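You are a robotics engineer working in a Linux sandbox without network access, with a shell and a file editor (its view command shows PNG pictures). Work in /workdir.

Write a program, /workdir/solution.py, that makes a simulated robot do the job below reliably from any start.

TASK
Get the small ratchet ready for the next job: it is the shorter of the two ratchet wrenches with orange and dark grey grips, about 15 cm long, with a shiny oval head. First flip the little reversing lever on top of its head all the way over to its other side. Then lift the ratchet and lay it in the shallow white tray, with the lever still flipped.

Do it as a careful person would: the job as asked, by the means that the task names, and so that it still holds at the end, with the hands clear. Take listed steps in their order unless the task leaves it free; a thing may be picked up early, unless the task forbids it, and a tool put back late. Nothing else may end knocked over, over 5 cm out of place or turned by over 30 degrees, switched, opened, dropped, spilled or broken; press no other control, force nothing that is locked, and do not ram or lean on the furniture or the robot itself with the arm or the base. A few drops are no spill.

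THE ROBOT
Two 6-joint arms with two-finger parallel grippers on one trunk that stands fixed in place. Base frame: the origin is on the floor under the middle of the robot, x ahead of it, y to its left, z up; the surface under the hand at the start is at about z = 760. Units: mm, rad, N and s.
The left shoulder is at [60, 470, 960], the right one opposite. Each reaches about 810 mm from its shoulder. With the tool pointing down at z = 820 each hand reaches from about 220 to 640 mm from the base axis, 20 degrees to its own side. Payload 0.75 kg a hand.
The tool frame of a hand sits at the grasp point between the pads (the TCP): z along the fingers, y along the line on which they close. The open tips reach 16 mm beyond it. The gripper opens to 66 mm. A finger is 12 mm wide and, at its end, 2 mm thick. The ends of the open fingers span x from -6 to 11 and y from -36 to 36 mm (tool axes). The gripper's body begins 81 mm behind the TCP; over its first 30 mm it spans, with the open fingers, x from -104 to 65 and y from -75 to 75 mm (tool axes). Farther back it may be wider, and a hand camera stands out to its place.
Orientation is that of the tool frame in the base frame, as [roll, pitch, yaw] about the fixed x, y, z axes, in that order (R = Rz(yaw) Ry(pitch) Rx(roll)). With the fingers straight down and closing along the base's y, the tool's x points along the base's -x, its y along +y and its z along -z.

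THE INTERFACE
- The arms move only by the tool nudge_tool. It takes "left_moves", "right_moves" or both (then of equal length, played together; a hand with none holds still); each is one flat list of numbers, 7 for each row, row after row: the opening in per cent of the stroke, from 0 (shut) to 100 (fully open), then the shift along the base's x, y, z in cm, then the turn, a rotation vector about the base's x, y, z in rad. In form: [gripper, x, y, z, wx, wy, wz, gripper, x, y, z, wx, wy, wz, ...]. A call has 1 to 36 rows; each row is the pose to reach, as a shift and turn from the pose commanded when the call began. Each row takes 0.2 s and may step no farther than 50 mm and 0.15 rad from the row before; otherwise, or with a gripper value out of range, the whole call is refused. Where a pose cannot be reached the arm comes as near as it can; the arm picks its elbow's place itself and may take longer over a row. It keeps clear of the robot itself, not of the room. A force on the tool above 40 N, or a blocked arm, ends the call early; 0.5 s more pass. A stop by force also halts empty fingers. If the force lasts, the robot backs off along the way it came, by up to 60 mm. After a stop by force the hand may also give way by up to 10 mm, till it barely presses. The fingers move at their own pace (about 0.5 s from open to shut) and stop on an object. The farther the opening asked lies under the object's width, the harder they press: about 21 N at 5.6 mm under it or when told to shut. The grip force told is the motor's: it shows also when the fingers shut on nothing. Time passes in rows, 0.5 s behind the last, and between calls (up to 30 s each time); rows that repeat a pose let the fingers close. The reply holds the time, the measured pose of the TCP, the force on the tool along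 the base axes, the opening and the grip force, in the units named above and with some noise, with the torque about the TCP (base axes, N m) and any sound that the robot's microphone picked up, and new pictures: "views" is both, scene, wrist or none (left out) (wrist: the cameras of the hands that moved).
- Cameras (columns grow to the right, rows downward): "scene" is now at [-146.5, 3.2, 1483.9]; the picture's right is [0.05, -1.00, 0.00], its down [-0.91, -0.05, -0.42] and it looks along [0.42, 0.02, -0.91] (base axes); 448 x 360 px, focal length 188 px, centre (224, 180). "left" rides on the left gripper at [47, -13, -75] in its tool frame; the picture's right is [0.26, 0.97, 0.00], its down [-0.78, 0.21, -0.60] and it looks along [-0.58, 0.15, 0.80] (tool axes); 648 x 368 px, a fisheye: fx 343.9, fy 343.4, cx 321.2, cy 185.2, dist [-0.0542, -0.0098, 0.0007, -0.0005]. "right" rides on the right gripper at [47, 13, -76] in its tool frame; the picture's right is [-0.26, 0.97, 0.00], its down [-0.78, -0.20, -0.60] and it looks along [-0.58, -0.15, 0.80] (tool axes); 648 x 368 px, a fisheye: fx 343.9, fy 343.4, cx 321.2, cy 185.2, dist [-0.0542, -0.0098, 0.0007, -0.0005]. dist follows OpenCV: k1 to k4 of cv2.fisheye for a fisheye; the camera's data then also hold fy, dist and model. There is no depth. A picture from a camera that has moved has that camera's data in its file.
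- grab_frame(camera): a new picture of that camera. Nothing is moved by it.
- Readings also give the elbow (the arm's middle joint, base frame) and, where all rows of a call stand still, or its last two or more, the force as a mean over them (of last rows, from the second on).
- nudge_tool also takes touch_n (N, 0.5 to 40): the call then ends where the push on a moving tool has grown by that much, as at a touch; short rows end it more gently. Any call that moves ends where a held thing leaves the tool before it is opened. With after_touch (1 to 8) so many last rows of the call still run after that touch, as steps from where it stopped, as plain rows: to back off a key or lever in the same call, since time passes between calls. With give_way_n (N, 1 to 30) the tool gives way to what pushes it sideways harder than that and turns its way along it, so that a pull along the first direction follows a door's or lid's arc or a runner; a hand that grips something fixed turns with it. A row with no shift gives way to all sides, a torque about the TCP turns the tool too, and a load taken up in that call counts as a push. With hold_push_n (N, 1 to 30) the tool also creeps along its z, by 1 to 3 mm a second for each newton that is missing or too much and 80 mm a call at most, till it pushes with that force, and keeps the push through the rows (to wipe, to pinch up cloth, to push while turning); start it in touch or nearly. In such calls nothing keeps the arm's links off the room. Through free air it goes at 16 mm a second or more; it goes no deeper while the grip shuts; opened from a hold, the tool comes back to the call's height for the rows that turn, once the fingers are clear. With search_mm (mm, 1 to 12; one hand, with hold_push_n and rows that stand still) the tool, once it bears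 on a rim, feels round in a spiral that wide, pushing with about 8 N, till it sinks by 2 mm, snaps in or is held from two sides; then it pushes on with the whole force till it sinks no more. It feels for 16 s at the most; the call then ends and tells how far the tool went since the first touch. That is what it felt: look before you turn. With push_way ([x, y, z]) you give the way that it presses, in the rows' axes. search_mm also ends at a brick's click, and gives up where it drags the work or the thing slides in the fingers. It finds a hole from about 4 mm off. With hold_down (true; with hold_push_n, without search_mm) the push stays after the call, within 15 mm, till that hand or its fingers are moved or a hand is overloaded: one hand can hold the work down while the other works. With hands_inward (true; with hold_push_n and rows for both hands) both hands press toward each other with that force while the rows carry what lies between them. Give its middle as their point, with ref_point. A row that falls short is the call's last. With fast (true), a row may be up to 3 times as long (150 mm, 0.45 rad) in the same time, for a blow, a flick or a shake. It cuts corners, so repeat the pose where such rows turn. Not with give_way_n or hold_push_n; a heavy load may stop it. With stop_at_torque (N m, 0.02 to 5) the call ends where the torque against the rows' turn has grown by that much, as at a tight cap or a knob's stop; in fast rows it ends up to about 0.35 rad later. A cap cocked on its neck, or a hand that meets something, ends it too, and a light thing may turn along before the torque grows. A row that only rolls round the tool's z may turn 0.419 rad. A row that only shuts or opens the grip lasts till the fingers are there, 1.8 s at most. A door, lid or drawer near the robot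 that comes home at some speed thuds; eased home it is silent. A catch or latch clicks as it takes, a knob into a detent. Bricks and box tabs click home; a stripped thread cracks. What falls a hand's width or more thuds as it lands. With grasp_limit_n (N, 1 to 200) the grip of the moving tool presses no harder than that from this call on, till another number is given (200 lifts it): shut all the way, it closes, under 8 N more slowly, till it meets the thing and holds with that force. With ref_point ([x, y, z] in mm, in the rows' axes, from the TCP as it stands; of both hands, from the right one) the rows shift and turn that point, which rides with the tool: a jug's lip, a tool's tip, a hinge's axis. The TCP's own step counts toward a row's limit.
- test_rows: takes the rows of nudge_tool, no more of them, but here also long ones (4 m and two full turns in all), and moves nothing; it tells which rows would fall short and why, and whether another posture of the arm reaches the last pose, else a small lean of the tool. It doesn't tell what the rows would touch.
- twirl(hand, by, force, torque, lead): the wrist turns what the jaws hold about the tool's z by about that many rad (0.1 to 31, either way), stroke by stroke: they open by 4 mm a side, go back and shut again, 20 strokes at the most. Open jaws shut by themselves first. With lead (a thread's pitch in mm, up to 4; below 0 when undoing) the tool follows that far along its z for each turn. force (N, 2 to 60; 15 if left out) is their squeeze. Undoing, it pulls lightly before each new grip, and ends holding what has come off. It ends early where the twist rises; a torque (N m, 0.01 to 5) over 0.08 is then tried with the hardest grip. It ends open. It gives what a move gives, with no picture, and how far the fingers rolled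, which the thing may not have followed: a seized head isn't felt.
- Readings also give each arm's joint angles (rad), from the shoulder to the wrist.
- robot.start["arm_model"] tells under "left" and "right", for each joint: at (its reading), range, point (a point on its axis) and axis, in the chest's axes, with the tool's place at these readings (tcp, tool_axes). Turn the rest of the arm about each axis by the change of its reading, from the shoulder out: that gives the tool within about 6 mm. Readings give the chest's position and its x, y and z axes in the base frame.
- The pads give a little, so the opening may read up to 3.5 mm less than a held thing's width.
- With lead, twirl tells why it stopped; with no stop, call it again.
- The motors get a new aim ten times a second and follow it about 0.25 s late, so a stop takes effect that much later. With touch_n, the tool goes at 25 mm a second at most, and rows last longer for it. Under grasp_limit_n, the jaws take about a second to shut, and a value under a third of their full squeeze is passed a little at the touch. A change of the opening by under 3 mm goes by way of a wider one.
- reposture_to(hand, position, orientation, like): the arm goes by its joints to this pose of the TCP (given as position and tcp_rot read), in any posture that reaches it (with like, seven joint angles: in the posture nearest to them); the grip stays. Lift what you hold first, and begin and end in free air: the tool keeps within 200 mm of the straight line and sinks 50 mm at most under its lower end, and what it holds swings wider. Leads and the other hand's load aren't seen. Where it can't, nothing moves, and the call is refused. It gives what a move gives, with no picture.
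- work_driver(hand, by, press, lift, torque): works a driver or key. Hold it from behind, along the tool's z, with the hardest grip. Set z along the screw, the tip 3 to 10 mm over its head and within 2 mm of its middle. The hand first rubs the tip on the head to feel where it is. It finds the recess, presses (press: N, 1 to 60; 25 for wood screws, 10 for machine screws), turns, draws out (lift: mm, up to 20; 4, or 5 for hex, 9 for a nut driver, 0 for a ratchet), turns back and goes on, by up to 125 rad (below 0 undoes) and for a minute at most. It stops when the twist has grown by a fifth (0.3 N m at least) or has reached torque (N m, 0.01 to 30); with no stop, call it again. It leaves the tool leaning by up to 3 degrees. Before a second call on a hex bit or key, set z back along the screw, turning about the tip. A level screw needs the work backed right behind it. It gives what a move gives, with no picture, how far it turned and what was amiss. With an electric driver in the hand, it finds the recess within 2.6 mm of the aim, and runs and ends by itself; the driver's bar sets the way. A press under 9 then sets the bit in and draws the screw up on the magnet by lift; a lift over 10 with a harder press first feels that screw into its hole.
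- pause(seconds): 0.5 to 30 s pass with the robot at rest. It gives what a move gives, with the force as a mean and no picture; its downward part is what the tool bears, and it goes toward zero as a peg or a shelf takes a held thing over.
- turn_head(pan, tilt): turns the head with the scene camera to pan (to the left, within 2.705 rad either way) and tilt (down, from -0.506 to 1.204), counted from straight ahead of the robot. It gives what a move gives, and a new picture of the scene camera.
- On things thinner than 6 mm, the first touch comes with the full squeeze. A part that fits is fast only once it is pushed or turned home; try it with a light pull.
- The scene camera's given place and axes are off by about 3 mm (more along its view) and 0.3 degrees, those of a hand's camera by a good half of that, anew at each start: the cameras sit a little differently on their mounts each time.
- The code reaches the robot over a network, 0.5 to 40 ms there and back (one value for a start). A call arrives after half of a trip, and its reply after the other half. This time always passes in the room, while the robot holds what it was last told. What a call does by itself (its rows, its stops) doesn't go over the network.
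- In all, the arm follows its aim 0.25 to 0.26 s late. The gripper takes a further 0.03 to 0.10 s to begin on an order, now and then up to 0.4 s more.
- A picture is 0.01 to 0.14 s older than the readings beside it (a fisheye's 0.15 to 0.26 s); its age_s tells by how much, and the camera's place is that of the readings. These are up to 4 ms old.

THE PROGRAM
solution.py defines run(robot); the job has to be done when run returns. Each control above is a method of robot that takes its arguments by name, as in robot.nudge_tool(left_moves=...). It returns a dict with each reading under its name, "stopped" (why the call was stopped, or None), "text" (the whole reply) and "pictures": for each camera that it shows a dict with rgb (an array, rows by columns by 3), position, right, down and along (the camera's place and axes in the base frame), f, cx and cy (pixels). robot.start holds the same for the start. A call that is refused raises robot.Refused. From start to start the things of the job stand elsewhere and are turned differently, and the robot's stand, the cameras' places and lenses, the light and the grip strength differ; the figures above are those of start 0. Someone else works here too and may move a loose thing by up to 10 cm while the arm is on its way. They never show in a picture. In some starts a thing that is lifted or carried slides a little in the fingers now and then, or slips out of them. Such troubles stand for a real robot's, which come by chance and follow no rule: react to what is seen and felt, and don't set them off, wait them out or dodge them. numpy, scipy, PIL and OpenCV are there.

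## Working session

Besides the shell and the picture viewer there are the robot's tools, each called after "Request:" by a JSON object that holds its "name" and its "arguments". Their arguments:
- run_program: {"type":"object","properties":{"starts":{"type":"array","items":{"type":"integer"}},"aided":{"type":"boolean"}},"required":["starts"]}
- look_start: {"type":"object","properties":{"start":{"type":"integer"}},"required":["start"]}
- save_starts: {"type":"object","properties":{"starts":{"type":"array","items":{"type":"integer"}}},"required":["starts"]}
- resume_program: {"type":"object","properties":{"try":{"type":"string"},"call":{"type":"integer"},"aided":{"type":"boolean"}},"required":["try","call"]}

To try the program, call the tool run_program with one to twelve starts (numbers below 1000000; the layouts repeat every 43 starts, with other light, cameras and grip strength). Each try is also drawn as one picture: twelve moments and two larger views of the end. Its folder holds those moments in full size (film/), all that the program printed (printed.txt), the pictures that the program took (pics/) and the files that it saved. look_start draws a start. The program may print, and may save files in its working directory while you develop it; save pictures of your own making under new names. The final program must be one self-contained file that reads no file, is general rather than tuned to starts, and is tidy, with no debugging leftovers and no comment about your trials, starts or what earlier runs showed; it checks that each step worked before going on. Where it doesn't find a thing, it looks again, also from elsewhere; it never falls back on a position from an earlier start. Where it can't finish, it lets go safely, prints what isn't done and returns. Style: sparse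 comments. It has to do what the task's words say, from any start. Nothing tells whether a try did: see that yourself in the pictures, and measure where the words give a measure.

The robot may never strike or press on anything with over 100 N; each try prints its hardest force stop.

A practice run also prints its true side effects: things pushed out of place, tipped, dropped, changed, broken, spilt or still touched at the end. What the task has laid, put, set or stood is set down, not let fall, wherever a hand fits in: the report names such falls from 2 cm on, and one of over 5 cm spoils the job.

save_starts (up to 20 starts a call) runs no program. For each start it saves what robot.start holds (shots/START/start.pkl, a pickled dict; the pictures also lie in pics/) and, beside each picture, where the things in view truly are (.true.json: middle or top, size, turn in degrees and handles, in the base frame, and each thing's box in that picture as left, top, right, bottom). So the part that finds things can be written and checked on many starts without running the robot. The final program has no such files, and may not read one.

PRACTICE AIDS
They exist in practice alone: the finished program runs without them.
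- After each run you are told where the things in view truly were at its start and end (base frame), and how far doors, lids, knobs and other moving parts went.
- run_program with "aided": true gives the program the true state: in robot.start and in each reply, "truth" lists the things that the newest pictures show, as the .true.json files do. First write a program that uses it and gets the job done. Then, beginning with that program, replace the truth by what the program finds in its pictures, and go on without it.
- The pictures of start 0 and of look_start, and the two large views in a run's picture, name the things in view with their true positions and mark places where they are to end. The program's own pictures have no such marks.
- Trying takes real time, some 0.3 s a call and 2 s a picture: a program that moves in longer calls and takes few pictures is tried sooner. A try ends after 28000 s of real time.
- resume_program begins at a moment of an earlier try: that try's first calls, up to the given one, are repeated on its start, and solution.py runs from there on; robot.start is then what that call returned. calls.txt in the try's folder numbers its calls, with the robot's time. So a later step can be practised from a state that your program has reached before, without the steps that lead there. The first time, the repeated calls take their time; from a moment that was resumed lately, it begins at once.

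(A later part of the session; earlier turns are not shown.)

Request:
{"name": "run_program", "arguments": {"starts": [35,3,4,22], "aided": true}}

```text
start 35: the program ran to its end; ended at 257 s after 165 calls; force stops 1, the hardest at 40 N; side effects: none; picture: runs/021_start35/film.png
truly, at the start (base frame, mm): small ratchet middle [333.0, 104.0, 771.0], turned 170.0 degrees; spares tray top [355.0, -21.0, 763.0], turned 10.0 degrees; spares tray middle [355.0, -21.0, 771.0], turned 10.0 degrees; star bit socket middle [389.0, 83.0, 791.0], turned 170.0 degrees; spinner handle middle [585.0, 306.0, 772.0], turned 100.0 degrees; small ratchet drive middle [390.0, 90.0, 779.0], turned to 0.0 degrees (shut 0.0, open 360.0); long spline bit middle [568.0, 129.0, 774.0], turned -102.0 degrees; worn sealing ring middle [592.0, 372.0, 769.0], turned -90.0 degrees; long spline bit middle [583.0, 125.0, 774.0], turned -102.0 degrees; reducer cover middle [596.0, 371.0, 766.0], turned -90.0 degrees; long hex bit middle [598.0, 123.0, 774.0], turned -102.0 degrees; big ratchet middle [663.0, 206.0, 778.0], turned 177.0 degrees; long hex bit middle [614.0, 119.0, 774.0], turned -102.0 degrees; bit case catch middle [606.0, -55.0, 785.0], turned to -0.0 degrees (shut 0.0, open 25.0); small socket middle [667.0, 319.0, 766.0], turned 100.0 degrees; reducer body middle [597.0, 462.0, 783.0], turned -90.0 degrees
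truly, at the end (base frame, mm): small ratchet middle [322.0, 135.0, 771.0], turned 65.0 degrees; spares tray top [355.0, -21.0, 763.0], turned 10.0 degrees; loose bolt middle [531.0, -412.0, 768.0], turned -21.0 degrees; loose bolt middle [537.0, -387.0, 768.0], turned 68.0 degrees; spinner handle middle [585.0, 306.0, 772.0], turned 100.0 degrees; star bit socket middle [297.0, 82.0, 794.0], turned 65.0 degrees; loose bolt middle [562.0, -423.0, 768.0], turned 13.0 degrees; loose bolt middle [533.0, -479.0, 768.0], turned -33.0 degrees; loose bolt middle [556.0, -451.0, 768.0], turned 111.0 degrees; bolt tray middle [560.0, -430.0, 770.0], turned -88.0 degrees; small ratchet drive middle [297.0, 82.0, 780.0], turned to -0.0 degrees (shut 0.0, open 360.0); loose bolt middle [586.0, -388.0, 768.0], turned -86.0 degrees; worn sealing ring middle [592.0, 372.0, 769.0], turned -90.0 degrees; reducer cover middle [596.0, 371.0, 766.0], turned -90.0 degrees; loose bolt middle [584.0, -441.0, 768.0], turned -37.0 degrees; loose bolt middle [584.0, -481.0, 768.0], turned 115.0 degrees
truly, parts that move: small ratchet drive turns from 0 (shut) to 360 (open) degrees: 0 at the start, 0 to 0 on the way, -0 at the end; bit case catch turns from 0 (shut) to 25 (open) degrees: -0 at the start, -0 to -0 on the way, -0 at the end; bit case lid turns from 0 (shut) to 180 (open) degrees: 180 at the start, 180 to 180 on the way, 180 at the end; small ratchet reverse lever turns from -25 (shut) to 25 (open) degrees: -25 at the start, -25 to 25 on the way, 24 at the end; small ratchet release button slides from 0 (shut) to 3 (open) mm: -0 at the start, -0 to -0 on the way, -0 at the end
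en
[126] tray match 1.77
[126] survey [353.2 -14.8 782. ] 211.0 [516.1 299.  777. ] [518.2 423.6 777. ] [646.6 214.2 777. ] [733.  343.1 777. ] [519.1 300.8 777. ] [462.3 421.  777. ] [589.7 311.2 777. ] [517.3 423.6 777. ] [645.3 214.  777. ] [ 749.1 -296.4  777. ] [ 757.7 -328.2  777. ] [760.5 365.2 777. ]
[129] held 0.98 left shank in tool [-1.8 -0.5 -4. ] X [55.5  1.9 14.2] roll -16 at [426.   11.4 889.8] true [441.0, 18.0, 886.0] lever 25.0
[129] tray match 1.47
[129] tray [461.   35.  780.3] yaw 172.7 tilt [0.  0.1] true None
[131] held 0.97 left shank in tool [-1.8 -0.5 -4.7] X [55.3  1.8 14.8] roll -24 at [515.2  34.8 842.3] true [531.0, 35.0, 840.0] lever 25.0
[131] tray match 0.84
Trouble: the tray is not where it was seen
[137] tray match 1.76
[137] survey [351.3 -14.5 782. ] 208.0 [515.2 299.7 777. ] [643.8 212.8 777. ] [539.2 430.3 777. ] [732.4 344.4 777. ] [517.2 299.8 777. ] [480.4 428.7 777. ] [585.1 312.1 777. ] [643.7 213.7 777. ] [539.1 431.4 777. ] [ 749.9 -297.6  777. ] [757.  365.9 777. ]
[140] held 0.98 left shank in tool [-2.5 -0.5 -3.9] X [55.6  1.8 13.7] roll -17 at [422.4  12.5 890.5] true [437.0, 19.0, 887.0] lever 25.0
[140] tray match 1.46
[140] tray [458.8  35.6 780.2] yaw 172.2 tilt [0.  0.1] true None
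[142] held 0.98 left shank in tool [-5.8 -0.7 -4.6] X [56.   2.  12.1] roll -24 at [511.7  34.  848.1] true [527.0, 34.0, 846.0] lever 25.0
[142] tray match 0.85
Trouble: the tray is not where it was seen
[148] tray match 1.76
[148] survey [355.2 -15.8 782. ] 214.0 [519.8 298.2 777. ] [592.8 309.5 777. ] [647.7 211.7 777. ] [530.7 435.3 777. ] [735.4 340.1 777. ] [521.4 299.6 777. ] [475.6 432.9 777. ] [591.3 310.7 777. ] [647.4 211.6 777. ] [ 755.4 -326.   777. ] [759.2 361.  777. ]
[151] held 0.98 left shank in tool [-1.7 -0.3 -3. ] X [55.8  1.5 12.8] roll -18 at [432.   10.5 890. ] true [447.0, 17.0, 887.0] lever 25.0
[151] tray match 1.44
[151] tray [462.5  32.  780.3] yaw 171.2 tilt [ 0. -0.] true None
[153] held 0.97 left shank in tool [-1.4 -0.6 -5.2] X [55.2  2.  15.3] roll -26 at [516.7  30.4 850.4] true [532.0, 30.0, 848.0] lever 25.0
[153] tray match 0.85
Trouble: the tray is not where it was seen
[153] relay cost 3 room 65
[157] touch True left 9.7 [ 1.7 -4.6  3. ]
[158] touch True left 9.7 [ 0.5 -1.5  2. ]
[158] down left shank in tool [-1.4 -0.6 -5.2] X [55.2  2.  15.3] roll -14 at [309.5 122.1 780.8] true [532.0, 30.0, 848.0] lever 25.0
Not done: laying the ratchet in the tray
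end t 257.0 calls 165 pictures 44

start 3: the program ran to its end; ended at 131 s after 98 calls; force stops 0; side effects: none; picture: runs/021_start3/film.png
truly, at the start (base frame, mm): small ratchet middle [286.0, 164.0, 771.0], turned -155.0 degrees; spares tray top [444.0, -61.0, 763.0], turned 176.0 degrees; star bit socket middle [345.0, 179.0, 791.0], turned -155.0 degrees; small ratchet drive middle [342.0, 185.0, 779.0], turned to 0.0 degrees (shut 0.0, open 360.0); spinner handle middle [585.0, 406.0, 772.0], turned 100.0 degrees; spares tray middle [444.0, -61.0, 771.0], turned 176.0 degrees; long spline bit middle [568.0, 228.0, 774.0], turned -102.0 degrees; long spline bit middle [583.0, 225.0, 774.0], turned -102.0 degrees; long hex bit middle [598.0, 223.0, 774.0], turned -102.0 degrees; long hex bit middle [614.0, 219.0, 774.0], turned -102.0 degrees; worn sealing ring middle [592.0, 472.0, 769.0], turned -90.0 degrees; reducer cover middle [596.0, 471.0, 766.0], turned -90.0 degrees; big ratchet middle [663.0, 306.0, 778.0], turned 177.0 degrees; long star bit middle [651.0, 211.0, 774.0], turned -102.0 degrees; small socket middle [667.0, 419.0, 766.0], turned 100.0 degrees; bit case middle [657.0, 216.0, 770.0], turned -102.0 degrees
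truly, at the end (base frame, mm): small ratchet reverse lever middle [489.0, -55.0, 770.0], turned to 25.0 degrees (shut -25.0, open 25.0); small ratchet middle [446.0, -56.0, 775.0], turned 174.0 degrees; spares tray top [442.0, -67.0, 763.0], turned 176.0 degrees; spinner handle middle [585.0, 406.0, 772.0], turned 100.0 degrees; loose bolt middle [530.0, -313.0, 768.0], turned -21.0 degrees; loose bolt middle [533.0, -379.0, 768.0], turned -33.0 degrees; loose bolt middle [537.0, -287.0, 768.0], turned 68.0 degrees; loose bolt middle [556.0, -351.0, 768.0], turned 111.0 degrees; bolt tray middle [560.0, -330.0, 770.0], turned -88.0 degrees; worn sealing ring middle [592.0, 472.0, 769.0], turned -90.0 degrees; reducer cover middle [596.0, 471.0, 766.0], turned -90.0 degrees; star bit socket middle [503.0, -78.0, 793.0], turned 174.0 degrees; big ratchet middle [663.0, 306.0, 778.0], turned 177.0 degrees; spares tray middle [442.0, -67.0, 771.0], turned 176.0 degrees; small ratchet release button middle [505.0, -57.0, 772.0], slid to -0.0 (shut 0.0, open 3.0); reducer body middle [597.0, 562.0, 783.0], turned -90.0 degrees
truly, parts that move: small ratchet drive turns from 0 (shut) to 360 (open) degrees: 0 at the start, 0 to 0 on the way, 0 at the end; test pump slides from 0 (shut) to 55 (open) mm: -0 at the start, -0 to -0 on the way, -0 at the end; bit case lid turns from 0 (shut) to 180 (open) degrees: 180 at the start, 180 to 180 on the way, 180 at the end; bit case catch turns from 0 (shut) to 25 (open) degrees: -0 at the start, -0 to -0 on the way, -0 at the end; filter plug turns from 0 (shut) to 720 (open) degrees: 0 at the start, 0 to 0 on the way, 0 at the end; small ratchet reverse lever turns from -25 (shut) to 25 (open) degrees: -25 at the start, -25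 to 25 on the way, 25 at the end; small ratchet release button slides from 0 (shut) to 3 (open) mm: -0 at the start, -0 to -0 on the way, -0 at the end; pressure screw turns from 0 (shut) to 720 (open) degrees: 0 at the start, 0 to 0 on the way, 0 at the end
ight shank in tool [-72.1   0.5  69.5] X [57.2  0.8  2.4] roll -28 at [280.5  38.2 768.1] true [273.0, 27.0, 771.0] lever None
[41] near 0.95 right shank in tool [-19.5   3.8  32.2] X [57.3  0.3  2.3] roll -29 at [277.2  38.1 770.7] true [273.0, 27.0, 771.0] lever None
[43] touch True left 1.3 [ -4.9 -12.2  -0.2]
[43] miss [-1.7 -1.   0. ]
[44] width 10.6
[47] held 0.97 right shank in tool [-2.4 -0.3  6.8] X [57.3 -0.2  1.4] roll -29 at [276.8  40.5 826.3] true [274.0, 28.0, 828.0] lever None
[47] stage ease 0.57
[52] held 0.94 right shank in tool [-2.8 -0.5  9.4] X [57.3 -0.2 -0.2] roll -103 at [339.3   0.6 908.1] true [330.0, -4.0, 906.0] lever None
[56] plate 0.97 angle -22 corner [-35.1 -15.1  69.5] tilt [22.4  1.6] w 36.7 lever -25.0 at [386.9   4.2 921.6]
[59] plate 0.97 angle -22 corner [-29.2 -17.3  39.3] tilt [18.2 -0.3] w 36.7 lever -25.0 at [385.1   5.3 921. ]
[62] plate 0.98 angle -22 corner [ -3.6 -15.   22.7] tilt [18.8  0.3] w 36.7 lever -25.0 at [384.    6.  919.5]
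[65] plate 0.96 angle -25 corner [  4.4 -10.6  12. ] tilt [19.   0.2] w 36.7 lever -25.0 at [383.8   6.6 918.9]
[69] plate 0.95 angle -30 corner [ 4.6 -9.3  5.9] tilt [17.2  1.2] w 36.7 lever -25.0 at [383.3   6.4 918.7]
[74] plate 0.93 angle -22 corner [ 5.8 -8.4 -1. ] tilt [17.1  1.8] w 36.7 lever -25.0 at [383.1   6.4 918.3]
[75]    > heard: click
[77] plate 0.94 angle 22 corner [ 6.7  0.6 -0.5] tilt [18.7  9.2] w 11.0 lever 25.0 at [384.4   6.7 915.2]
[80] plate 0.97 angle 22 corner [ -3.9 -12.9  22.9] tilt [18.4  4.2] w 35.8 lever 25.0 at [385.3   6.2 914.1]
[80] pushed ['click'] False out -0.4 over -0.7 angle 22
[85] held 0.97 right shank in tool [-2.7 -0.2  8.9] X [57.3 -0.2 -1.1] roll -20 at [367.2 -44.7 867.2] true [351.0, -42.0, 871.0] lever 25.0
[85] tray match 1.45
[85] tray [443.5 -70.1 783.3] yaw 173.9 tilt [0. 0.] true None
[87] held 0.97 right shank in tool [-2.8 -0.2  9.3] X [57.3 -0.2 -2. ] roll -21 at [372.2 -47.6 840.4] true [356.0, -44.0, 844.0] lever 25.0
[87] tray match 1.44
[87] tray [443.1 -68.1 783.5] yaw 173.7 tilt [0.1 0. ] true None
[89] touch True left -3.7 [ 4.8  3.8 -1.9]
[89] down right shank in tool [-2.8 -0.2  9.3] X [57.3 -0.2 -2. ] roll -46 at [461.2 -52.2 771.9] true [356.0, -44.0, 844.0] lever 25.0
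[94]   spot [425.6 -69.2 777. ] overlap 0.92 height 1 pitch -0.10
[94]   spot [425.6 -69.2 777. ] overlap 0.63 height -18 pitch 0.03
[94] tray match 1.78
[94] in tray [-75.9 -11.7   1.1  67.4 -10.9 -12.6] roll -40
end t 130.5 calls 98 pictures 25

start 4: the program ran to its end; ended at 201 s after 149 calls; force stops 0; side effects: none; picture: runs/021_start4/film.png
truly, at the start (base frame, mm): small ratchet middle [490.0, 62.0, 771.0], turned -27.0 degrees; spares tray top [428.0, -201.0, 763.0], turned 155.0 degrees; spares tray middle [428.0, -201.0, 771.0], turned 155.0 degrees; star bit socket middle [442.0, 99.0, 791.0], turned -27.0 degrees; small ratchet drive middle [439.0, 93.0, 779.0], turned to 0.0 degrees (shut 0.0, open 360.0); bit case catch middle [656.0, -105.0, 785.0], turned to -0.0 degrees (shut 0.0, open 25.0); long spline bit middle [618.0, 78.0, 774.0], turned -102.0 degrees; spinner handle middle [635.0, 256.0, 772.0], turned 100.0 degrees; bit case lid middle [682.0, -48.0, 772.0], turned to 180.0 degrees (shut 0.0, open 180.0); long spline bit middle [633.0, 75.0, 774.0], turned -102.0 degrees; long hex bit middle [648.0, 73.0, 774.0], turned -102.0 degrees; long hex bit middle [664.0, 69.0, 774.0], turned -102.0 degrees; bolt tray middle [610.0, -480.0, 770.0], turned -88.0 degrees; worn sealing ring middle [642.0, 322.0, 769.0], turned -90.0 degrees
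truly, at the end (base frame, mm): small ratchet reverse lever middle [464.0, -192.0, 770.0], turned to 25.0 degrees (shut -25.0, open 25.0); small ratchet middle [422.0, -178.0, 775.0], turned 155.0 degrees; spares tray top [424.0, -208.0, 763.0], turned 155.0 degrees; star bit socket middle [469.0, -217.0, 793.0], turned 155.0 degrees; spares tray middle [424.0, -208.0, 771.0], turned 155.0 degrees; small ratchet release button middle [478.0, -198.0, 772.0], slid to -0.0 (shut 0.0, open 3.0); spinner handle middle [635.0, 256.0, 772.0], turned 100.0 degrees; loose bolt middle [580.0, -463.0, 768.0], turned -21.0 degrees; reducer cover middle [646.0, 321.0, 766.0], turned -90.0 degrees; bolt tray middle [610.0, -480.0, 770.0], turned -88.0 degrees; loose bolt middle [606.0, -502.0, 768.0], turned 111.0 degrees; loose bolt middle [583.0, -529.0, 768.0], turned -33.0 degrees; reducer body middle [647.0, 412.0, 783.0], turned -90.0 degrees; loose bolt middle [634.0, -531.0, 768.0], turned 115.0 degrees
truly, parts that move: small ratchet drive turns from 0 (shut) to 360 (open) degrees: 0 at the start, 0 to 0 on the way, 0 at the end; bit case catch turns from 0 (shut) to 25 (open) degrees: -0 at the start, -0 to -0 on the way, -0 at the end; bit case lid turns from 0 (shut) to 180 (open) degrees: 180 at the start, 180 to 180 on the way, 180 at the end; small ratchet reverse lever turns from -25 (shut) to 25 (open) degrees: -25 at the start, -25 to 25 on the way, 25 at the end; small ratchet release button slides from 0 (shut) to 3 (open) mm: -0 at the start, -0 to -0 on the way, -0 at the end
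 -16.0, 826.0] lever None
[82] stage ease 0.47
[87] held 0.93 right shank in tool [ 1.2 -1.2 10.2] X [57.3  1.6  0. ] roll -102 at [362.4  -0.2 907.3] true [336.0, 2.0, 904.0] lever None
[91] plate 0.96 angle -22 corner [-52.1 -16.3  54.4] tilt [21.3  6.7] w 35.4 lever -25.0 at [394.9  17.4 915.3]
[94] plate 0.98 angle -22 corner [-26.9 -18.8  39.7] tilt [18.1  0.5] w 35.4 lever -25.0 at [394.3  18.9 913.3]
[96] plate 0.97 angle -22 corner [ -4.3 -18.5  22.9] tilt [19.8 -0.1] w 35.4 lever -25.0 at [394.3  18.6 911.1]
[98] plate 0.95 angle -25 corner [  5.2 -12.2  13.6] tilt [18.9  0.6] w 35.4 lever -25.0 at [394.5  18.8 909.9]
[103] plate 0.94 angle -22 corner [ 5.  -9.6  5.9] tilt [17.1  1.7] w 35.4 lever -25.0 at [394.6  18.4 909.5]
[108] plate 0.93 angle -22 corner [ 4.7 -9.6 -1.3] tilt [15.3  2. ] w 35.4 lever -25.0 at [394.5  18.5 909.2]
[111] plate 0.91 angle -10 corner [ 3.3 -3.5 -2.2] tilt [16.4  6.3] w 7.2 lever -6.5 at [393.4  18.9 905.9]
[113] plate 0.91 angle -10 corner [ 3.7 -2.9 -1.7] tilt [18.   9.5] w 7.7 lever -6.5 at [391.3  20.1 904.1]
[118] plate 0.92 angle -2 corner [ 6.7 -1.2 -1.4] tilt [21.1 13.5] w 7.2 lever 2.1 at [391.6  21.4 903.5]
[119]    > heard: click
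[123] plate 0.90 angle 22 corner [ 6.9  0.9 -1.2] tilt [22.  16.8] w 7.4 lever 25.0 at [392.2  21.9 902.9]
[127] plate 0.91 angle 28 corner [ 5.9  1.3 -0.2] tilt [22.3 21.1] w 8.0 lever 25.0 at [392.5  21.5 901. ]
[130] plate 0.96 angle 22 corner [ -1.8 -21.5  16.3] tilt [19.9  3.4] w 35.6 lever 25.0 at [396.   24.2 901.5]
[130] pushed ['click'] False out -1.2 over -0.5 angle 22
[135] held 0.95 right shank in tool [-0.2 -0.6  9.6] X [57.2 -0.9 -3.5] roll -18 at [ 366.8 -155.8  878.9] true [356.0, -151.0, 882.0] lever 25.0
[135] tray match 1.48
[135] tray [ 421.6 -191.3  782.6] yaw 156.9 tilt [0.1 0. ] true None
[137] held 0.97 right shank in tool [ 0.2 -0.2  9.6] X [57.  -1.1 -5.4] roll -21 at [ 365.  -148.6  848.4] true [354.0, -143.0, 850.0] lever 25.0
[137] tray match 1.45
[137] tray [ 422.2 -193.5  781.4] yaw 155.5 tilt [-0.  0.] true None
[140] touch True left 4.0 [ 0.1  2.5 -3.4]
[140] down right shank in tool [ 0.2 -0.2  9.6] X [57.  -1.1 -5.4] roll -43 at [ 442.5 -184.3  777.4] true [354.0, -143.0, 850.0] lever 25.0
[145]   spot [ 394.6 -163.8  777. ] overlap 0.93 height -0 pitch -0.02
[145]   spot [ 394.6 -163.8  777. ] overlap 0.61 height -17 pitch 0.05
[145] tray match 1.58
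[145] in tray [-60.8 -29.1  -5.5  83.  -22.9 -10. ] roll -48
end t 200.7 calls 149 pictures 32

start 22: the program ran to its end; ended at 296 s after 195 calls; force stops 0; side effects: none; picture: runs/021_start22/film.png
truly, at the start (base frame, mm): small ratchet middle [491.0, 37.0, 771.0], turned -147.0 degrees; spares tray top [304.0, -115.0, 763.0], turned 86.0 degrees; spares tray middle [304.0, -115.0, 771.0], turned 86.0 degrees; long spline bit middle [618.0, 178.0, 774.0], turned -102.0 degrees; long spline bit middle [633.0, 175.0, 774.0], turned -102.0 degrees; long hex bit middle [648.0, 173.0, 774.0], turned -102.0 degrees; spinner handle middle [635.0, 356.0, 772.0], turned 100.0 degrees; long hex bit middle [664.0, 169.0, 774.0], turned -102.0 degrees; long star bit middle [701.0, 161.0, 774.0], turned -102.0 degrees; bit case catch middle [656.0, -5.0, 785.0], turned to -0.0 degrees (shut 0.0, open 25.0); big ratchet middle [713.0, 256.0, 778.0], turned 177.0 degrees; bit case lid middle [682.0, 52.0, 772.0], turned to 180.0 degrees (shut 0.0, open 180.0); bit case middle [707.0, 166.0, 770.0], turned -102.0 degrees; long star bit middle [718.0, 158.0, 774.0], turned -102.0 degrees; short hex bit middle [731.0, 131.0, 774.0], turned -102.0 degrees; worn sealing ring middle [642.0, 422.0, 769.0], turned -90.0 degrees
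truly, at the end (base frame, mm): small ratchet middle [288.0, -113.0, 775.0], turned -94.0 degrees; spares tray top [309.0, -115.0, 763.0], turned 86.0 degrees; spares tray middle [309.0, -115.0, 771.0], turned 86.0 degrees; loose bolt middle [580.0, -363.0, 768.0], turned -21.0 degrees; star bit socket middle [307.0, -56.0, 794.0], turned -94.0 degrees; loose bolt middle [587.0, -337.0, 768.0], turned 68.0 degrees; small ratchet drive middle [298.0, -55.0, 783.0], turned to -0.0 degrees (shut 0.0, open 360.0); loose bolt middle [583.0, -429.0, 768.0], turned -33.0 degrees; loose bolt middle [606.0, -402.0, 768.0], turned 111.0 degrees; spinner handle middle [635.0, 356.0, 772.0], turned 100.0 degrees; loose bolt middle [612.0, -373.0, 768.0], turned 13.0 degrees; bolt tray middle [610.0, -380.0, 770.0], turned -88.0 degrees; loose bolt middle [636.0, -338.0, 768.0], turned -86.0 degrees; worn sealing ring middle [642.0, 422.0, 769.0], turned -90.0 degrees; reducer cover middle [646.0, 421.0, 766.0], turned -90.0 degrees; long hex bit middle [648.0, 173.0, 774.0], turned -102.0 degrees
truly, parts that move: bit case catch turns from 0 (shut) to 25 (open) degrees: -0 at the start, -0 to -0 on the way, -0 at the end; bit case lid turns from 0 (shut) to 180 (open) degrees: 180 at the start, 180 to 180 on the way, 180 at the end; big ratchet reverse lever turns from -25 (shut) to 25 (open) degrees: 25 at the start, 25 to 25 on the way, 25 at the end; small ratchet drive turns from 0 (shut) to 360 (open) degrees: 0 at the start, 0 to 0 on the way, -0 at the end; small ratchet reverse lever turns from -25 (shut) to 25 (open) degrees: -25 at the start, -25 to 25 on the way, 25 at the end; small ratchet release button slides from 0 (shut) to 3 (open) mm: -0 at the start, -0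 to -0 on the way, -0 at the end
74]   spot [645.6 366.1 777. ] overlap 0.64 height -10 pitch -0.12
[174]   spot [645.6 366.1 777. ] overlap 0.66 height -12 pitch 0.18
[174]   spot [680.4 273.2 777. ] overlap 0.56 height -2 pitch -0.12
[174]   spot [680.4 273.2 777. ] overlap 0.56 height 3 pitch -0.07
[177]   spot [697.3 258.1 777. ] overlap 0.51 height -5 pitch -0.04
[177]   spot [697.3 258.1 777. ] overlap 0.56 height 2 pitch -0.21
[177]   spot [642.6 357.  777. ] overlap 0.77 height 1 pitch 0.31
[177]   spot [642.6 357.  777. ] overlap 0.64 height -11 pitch -0.13
[177] tray match 1.13
[177] in tray [  22.    21.2  -37.2 -111.   -11.     7.5] roll -14
[179]   spot [640.1 357.3 777. ] overlap 0.64 height -6 pitch -0.08
[179]   spot [640.1 357.3 777. ] overlap 0.63 height -10 pitch 0.09
[179]   spot [642.2 273.2 777. ] overlap 0.85 height 6 pitch -0.02
[179]   spot [642.2 273.2 777. ] overlap 0.80 height 2 pitch -0.14
[179] mid left shank in tool [ -0.3 -58.2  47.5] X [-19.  -54.    0.9] roll -33 at [627.7 296.1 778. ] true [288.0, -113.0, 775.0] lever None
[181]   spot [685.9 253.1 777. ] overlap 0.56 height 8 pitch -0.26
[181]   spot [685.9 253.1 777. ] overlap 0.56 height -4 pitch -0.05
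[181]   spot [634.8 349.7 777. ] overlap 0.83 height 15 pitch -0.05
[181]   spot [634.8 349.7 777. ] overlap 0.82 height 14 pitch 0.15
[181] mid left shank in tool [-102.6   -8.4   48.9] X [ 19.6 -51.7  15.2] roll 45 at [607.9 336.3 787.6] true [288.0, -113.0, 775.0] lever None
[184]   spot [639.5 354.3 777. ] overlap 0.72 height -13 pitch -0.06
[184]   spot [639.5 354.3 777. ] overlap 0.66 height -12 pitch 0.09
[184]   spot [683.  261.5 777. ] overlap 0.74 height -0 pitch 0.12
[184]   spot [683.  261.5 777. ] overlap 0.66 height 11 pitch -0.02
[184] mid left shank in tool [  3.2 130.2  81.5] X [-17.9 -53.1 -12.1] roll 34 at [699.7 224.4 766.4] true [288.0, -113.0, 775.0] lever None
[186]   spot [694.3 246.6 777. ] overlap 0.61 height -1 pitch -0.05
[186]   spot [694.3 246.6 777. ] overlap 0.35 height -13 pitch -0.01
Trouble: the ratchet is not where it was seen
[191] tray match 1.51
[191] survey [ 313.  -110.8  782. ] 241.0 [ 287.4 -126.   777. ] [573.5 349.1 777. ] [ 292.3 -122.8  777. ] [578.3 347.7 777. ] [640.9 357.3 777. ] [703.4 262.2 777. ]
[193]   spot [ 306.  -132.6  777. ] overlap 0.93 height -0 pitch -0.06
[193]   spot [ 306.  -132.6  777. ] overlap 0.58 height -13 pitch 0.02
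[193] tray match 1.16
[193] in tray [ 70.5  21.8  -2.4 -73.2  18.9 -10.7] roll -33
end t 296.1 calls 195 pictures 54
```

```bash
cd /workdir/dev; ls -la; cat build.sh; wc -l head.py kinc.py cam.py vis.py arm.py job.py dev.py; cat head.py kinc.py cam.py
```

```text
total 208
drwxr-xr-x 3 agent agent  4096 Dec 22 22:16 .
drwxr-xr-x 8 agent agent  4096 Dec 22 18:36 ..
-rw-r--r-- 1 agent agent 10002 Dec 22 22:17 arm.py
-rw-r--r-- 1 agent agent  3244 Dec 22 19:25 arm0.py
-rw-r--r-- 1 agent agent  6470 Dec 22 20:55 arm_old.py
-rw-r--r-- 1 agent agent   205 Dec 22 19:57 build.sh
-rw-r--r-- 1 agent agent  1915 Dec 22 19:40 cam.py
-rw-r--r-- 1 agent agent   986 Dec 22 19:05 data.py
-rw-r--r-- 1 agent agent  3447 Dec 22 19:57 dev.py
-rw-r--r-- 1 agent agent  1548 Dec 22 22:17 head.py
-rw-r--r-- 1 agent agent 18142 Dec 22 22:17 job.py
-rw-r--r-- 1 agent agent 13563 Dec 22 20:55 job_old.py
-rw-r--r-- 1 agent agent  2725 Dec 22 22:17 kinc.py
-rw-r--r-- 1 agent agent  1806 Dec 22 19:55 lib.py
-rw-r--r-- 1 agent agent   800 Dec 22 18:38 mont.py
drwxr-xr-x 2 agent agent  4096 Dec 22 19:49 old
-rw-r--r-- 1 agent agent  2643 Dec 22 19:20 plate.py
-rw-r--r-- 1 agent agent   772 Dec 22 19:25 spy.py
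-rw-r--r-- 1 agent agent  1840 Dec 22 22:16 t10.py
-rw-r--r-- 1 agent agent   286 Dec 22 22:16 t11.py
-rw-r--r-- 1 agent agent  1105 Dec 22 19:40 t3.py
-rw-r--r-- 1 agent agent   827 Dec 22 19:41 t4.py
-rw-r--r-- 1 agent agent  1258 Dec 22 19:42 t5.py
-rw-r--r-- 1 agent agent   360 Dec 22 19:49 t6.py
-rw-r--r-- 1 agent agent  1503 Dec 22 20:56 t7.py
-rw-r--r-- 1 agent agent  1376 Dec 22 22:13 t8.py
-rw-r--r-- 1 agent agent  1278 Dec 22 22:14 t9.py
-rw-r--r-- 1 agent agent   284 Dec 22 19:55 v1.py
-rw-r--r-- 1 agent agent   309 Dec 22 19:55 v2.py
-rw-r--r-- 1 agent agent  1353 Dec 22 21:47 v3.py
-rw-r--r-- 1 agent agent 18282 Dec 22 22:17 vis.py
-rw-r--r-- 1 agent agent 17809 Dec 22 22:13 vis_old.py
-rw-r--r-- 1 agent agent   785 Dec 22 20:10 x1.py
-rw-r--r-- 1 agent agent   295 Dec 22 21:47 x2.py
cd /workdir/dev; (cat head.py kinc.py cam.py vis.py arm.py job.py; echo; echo "RESUME = ${1:-None}"; cat dev.py $2) > ../solution.py; python3 -c "import ast;ast.parse(open('/workdir/solution.py').read())"
   70 head.py
   58 kinc.py
   44 cam.py
  376 vis.py
  229 arm.py
  371 job.py
   59 dev.py
 1207 total
"""Flips the small ratchet's reversing lever and lays the ratchet in the white tray.

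The ratchet lies on its lever, so one hand holds it up while a fingertip of the other pushes the lever over.
The arms' readings are coarse, so every close move is aimed with the moving hand's own camera.
A pose is a pair (position, rotation matrix); lengths are in mm.
"""
import copy
import re

import cv2
import numpy as np
from scipy import ndimage as ndi
from scipy.spatial.transform import Rotation as Rot

UP = np.array([0, 0, 1.])
STROKE = 66.
TABLE = 760.
RIM = TABLE + 22


class Trouble(Exception):
    pass


# ---------------------------------------------------------------- geometry

def unit(v):
    v = np.asarray(v, float)
    return v / np.linalg.norm(v)


def level(v):
    return unit([v[0], v[1], 0])


def rv(v):
    return cv2.Rodrigues(np.asarray(v, float))[0]


def logr(R):
    return Rot.from_matrix(R).as_rotvec()


def frame(z, x):
    z = unit(z)
    x = unit(x - np.dot(x, z) * z)
    return np.column_stack([x, np.cross(z, x), z])


def join(a, b):
    return a[0] + a[1] @ b[0], a[1] @ b[1]


def inverse(a):
    return -a[1].T @ a[0], a[1].T


def points(pose, local):
    return pose[0] + np.asarray(local, float) @ pose[1].T


def grid(*axes):
    return np.stack(np.meshgrid(*axes, indexing='ij'), -1).reshape(-1, len(axes))


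def corner(a, b, r):
    """Signed distance to the quadrant a < 0, b < 0, rounded by r."""
    return np.hypot(np.maximum(a + r, 0), np.maximum(b + r, 0)) + np.minimum(np.maximum(a, b) + r, 0) - r


class Kin:
    """Kinematics of one arm: waist, shoulder, elbow and three wrist joints that meet in a point."""
    USED = [0, 1, 3, 4, 5, 6]

    def __init__(self, start, side):
        model = start['arm_model'][side]
        C, c = np.array(start['chest axes']).T, np.array(start['chest position'])
        self.at = np.array(model['at'])[self.USED]
        self.lo, self.hi = np.array(model['range'])[self.USED].T
        self.point = np.array(model['point'])[self.USED] @ C.T + c
        self.axis = np.array([unit(C @ model['axis'][i]) for i in self.USED])
        self.tool = C @ model['tcp'] + c, Rot.from_matrix(C @ np.array(model['tool_axes']).T).as_matrix()
        tcp, _, pts, axes = self.chain(np.zeros(6))
        self.shoulder, self.way = pts[1], np.sign(axes[0, 2])
        upper = pts[2] - pts[1]
        self.upper, self.crook = np.linalg.norm(upper), np.arctan2(upper[0], upper[2])
        self.fore, self.hand = np.linalg.norm(pts[4] - pts[2]), np.linalg.norm(tcp - pts[4])

    def chain(self, q):
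        link, pts, axes = (np.zeros(3), np.eye(3)), [], []
        for point, axis, angle in zip(self.point, self.axis, q - self.at):
            pts.append(points(link, point))
            axes.append(link[1] @ axis)
            R = rv(axis * angle)
            link = join(link, (point - R @ point, R))
        return *join(link, self.tool), np.array(pts), np.array(axes)

    def fk(self, q):
        return self.chain(q)[:2]

    def jacobian(self, q):
        p, _, pts, axes = self.chain(q)
        return np.vstack([np.cross(axes, p - pts).T, axes.T])

    def wrist(self, pose):
        return pose[0] - self.hand * pose[1][:, 2] - self.shoulder

    def spare(self, pose):
        """How much farther the arm could stretch."""
        return self.upper + self.fore - np.linalg.norm(self.wrist(pose))

    def ik(self, pose):
        w, a, b = self.wrist(pose), self.upper, self.fore
        waist = np.arctan2(w[1], w[0])
        bend = np.arccos(np.clip((w @ w - a * a - b * b) / (2 * a * b), -1, 1))
        slope = np.arctan2(np.hypot(w[0], w[1]), w[2]) - np.arctan2(b * np.sin(bend), a + b * np.cos(bend))
        M = (rv(UP * waist) @ rv([0, slope + bend, 0])).T @ pose[1]
        wrist = np.arctan2(M[1, 2], M[0, 2]), np.arccos(np.clip(M[2, 2], -1, 1)), np.arctan2(M[2, 1], -M[2, 0])
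        return np.array([waist, slope - self.crook, bend + self.crook, *wrist]) * [self.way, 1, 1, self.way, 1, self.way]

    def margin(self, q):
        """How far the joints are from a stop and the wrist from being straight."""
        return min((q - self.lo).min(), (self.hi - q).min(), q[4] - 0.25)

    def ease(self, pose):
        return min(self.margin(self.ik(pose)), self.spare(pose) / 80)


class Cam:
    """A picture with its camera: position p and axes R (right, down, along) in some frame."""

    def __init__(self, pic):
        self.rgb = np.ascontiguousarray(pic['rgb'][:, :, :3])
        self.p = np.array(pic['position'], float)
        self.R = Rot.from_matrix(np.column_stack([pic['right'], pic['down'], pic['along']])).as_matrix()
        self.f = np.array([pic['f'], pic.get('fy', pic['f'])], float)
        self.c = np.array([pic['cx'], pic['cy']], float)
        self.k = np.array(pic['dist'], float) if pic.get('model') == 'fisheye' else None
        self.hidden = np.zeros(self.rgb.shape[:2], bool)

    def bend(self, t):
        s = t * t
        return t * (1 + s * (self.k[0] + s * (self.k[1] + s * (self.k[2] + s * self.k[3]))))

    def project(self, P):
        X = (np.asarray(P, float) - self.p) @ self.R
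        if self.k is None:
            return X[..., :2] / np.maximum(X[..., 2:], 1e-6) * self.f + self.c
        r = np.maximum(np.hypot(X[..., 0], X[..., 1]), 1e-9)
        t = np.minimum(np.arctan2(r, X[..., 2]), 1.6)
        return X[..., :2] * (self.bend(t) / r)[..., None] * self.f + self.c

    def ray(self, uv):
        m = (np.asarray(uv, float) - self.c) / self.f
        r = np.maximum(np.hypot(m[..., 0], m[..., 1]), 1e-9)
        if self.k is None:
            t = np.arctan(r)
        else:
            t = r.copy()
            for _ in range(8):
                t = np.minimum(t + r - self.bend(t), 1.6)
        return np.concatenate([m * (np.sin(t) / r)[..., None], np.cos(t)[..., None]], -1) @ self.R.T

    def on_plane(self, uv, z):
        d = self.ray(uv)
        return self.p + d * ((z - self.p[2]) / np.minimum(d[..., 2], -1e-3))[..., None]

    def within(self, p, R):
        """The same picture with the camera's place given in the frame (p, R)."""
        c = copy.copy(self)
        c.p, c.R = R.T @ (self.p - p), R.T @ self.R
        return c
```

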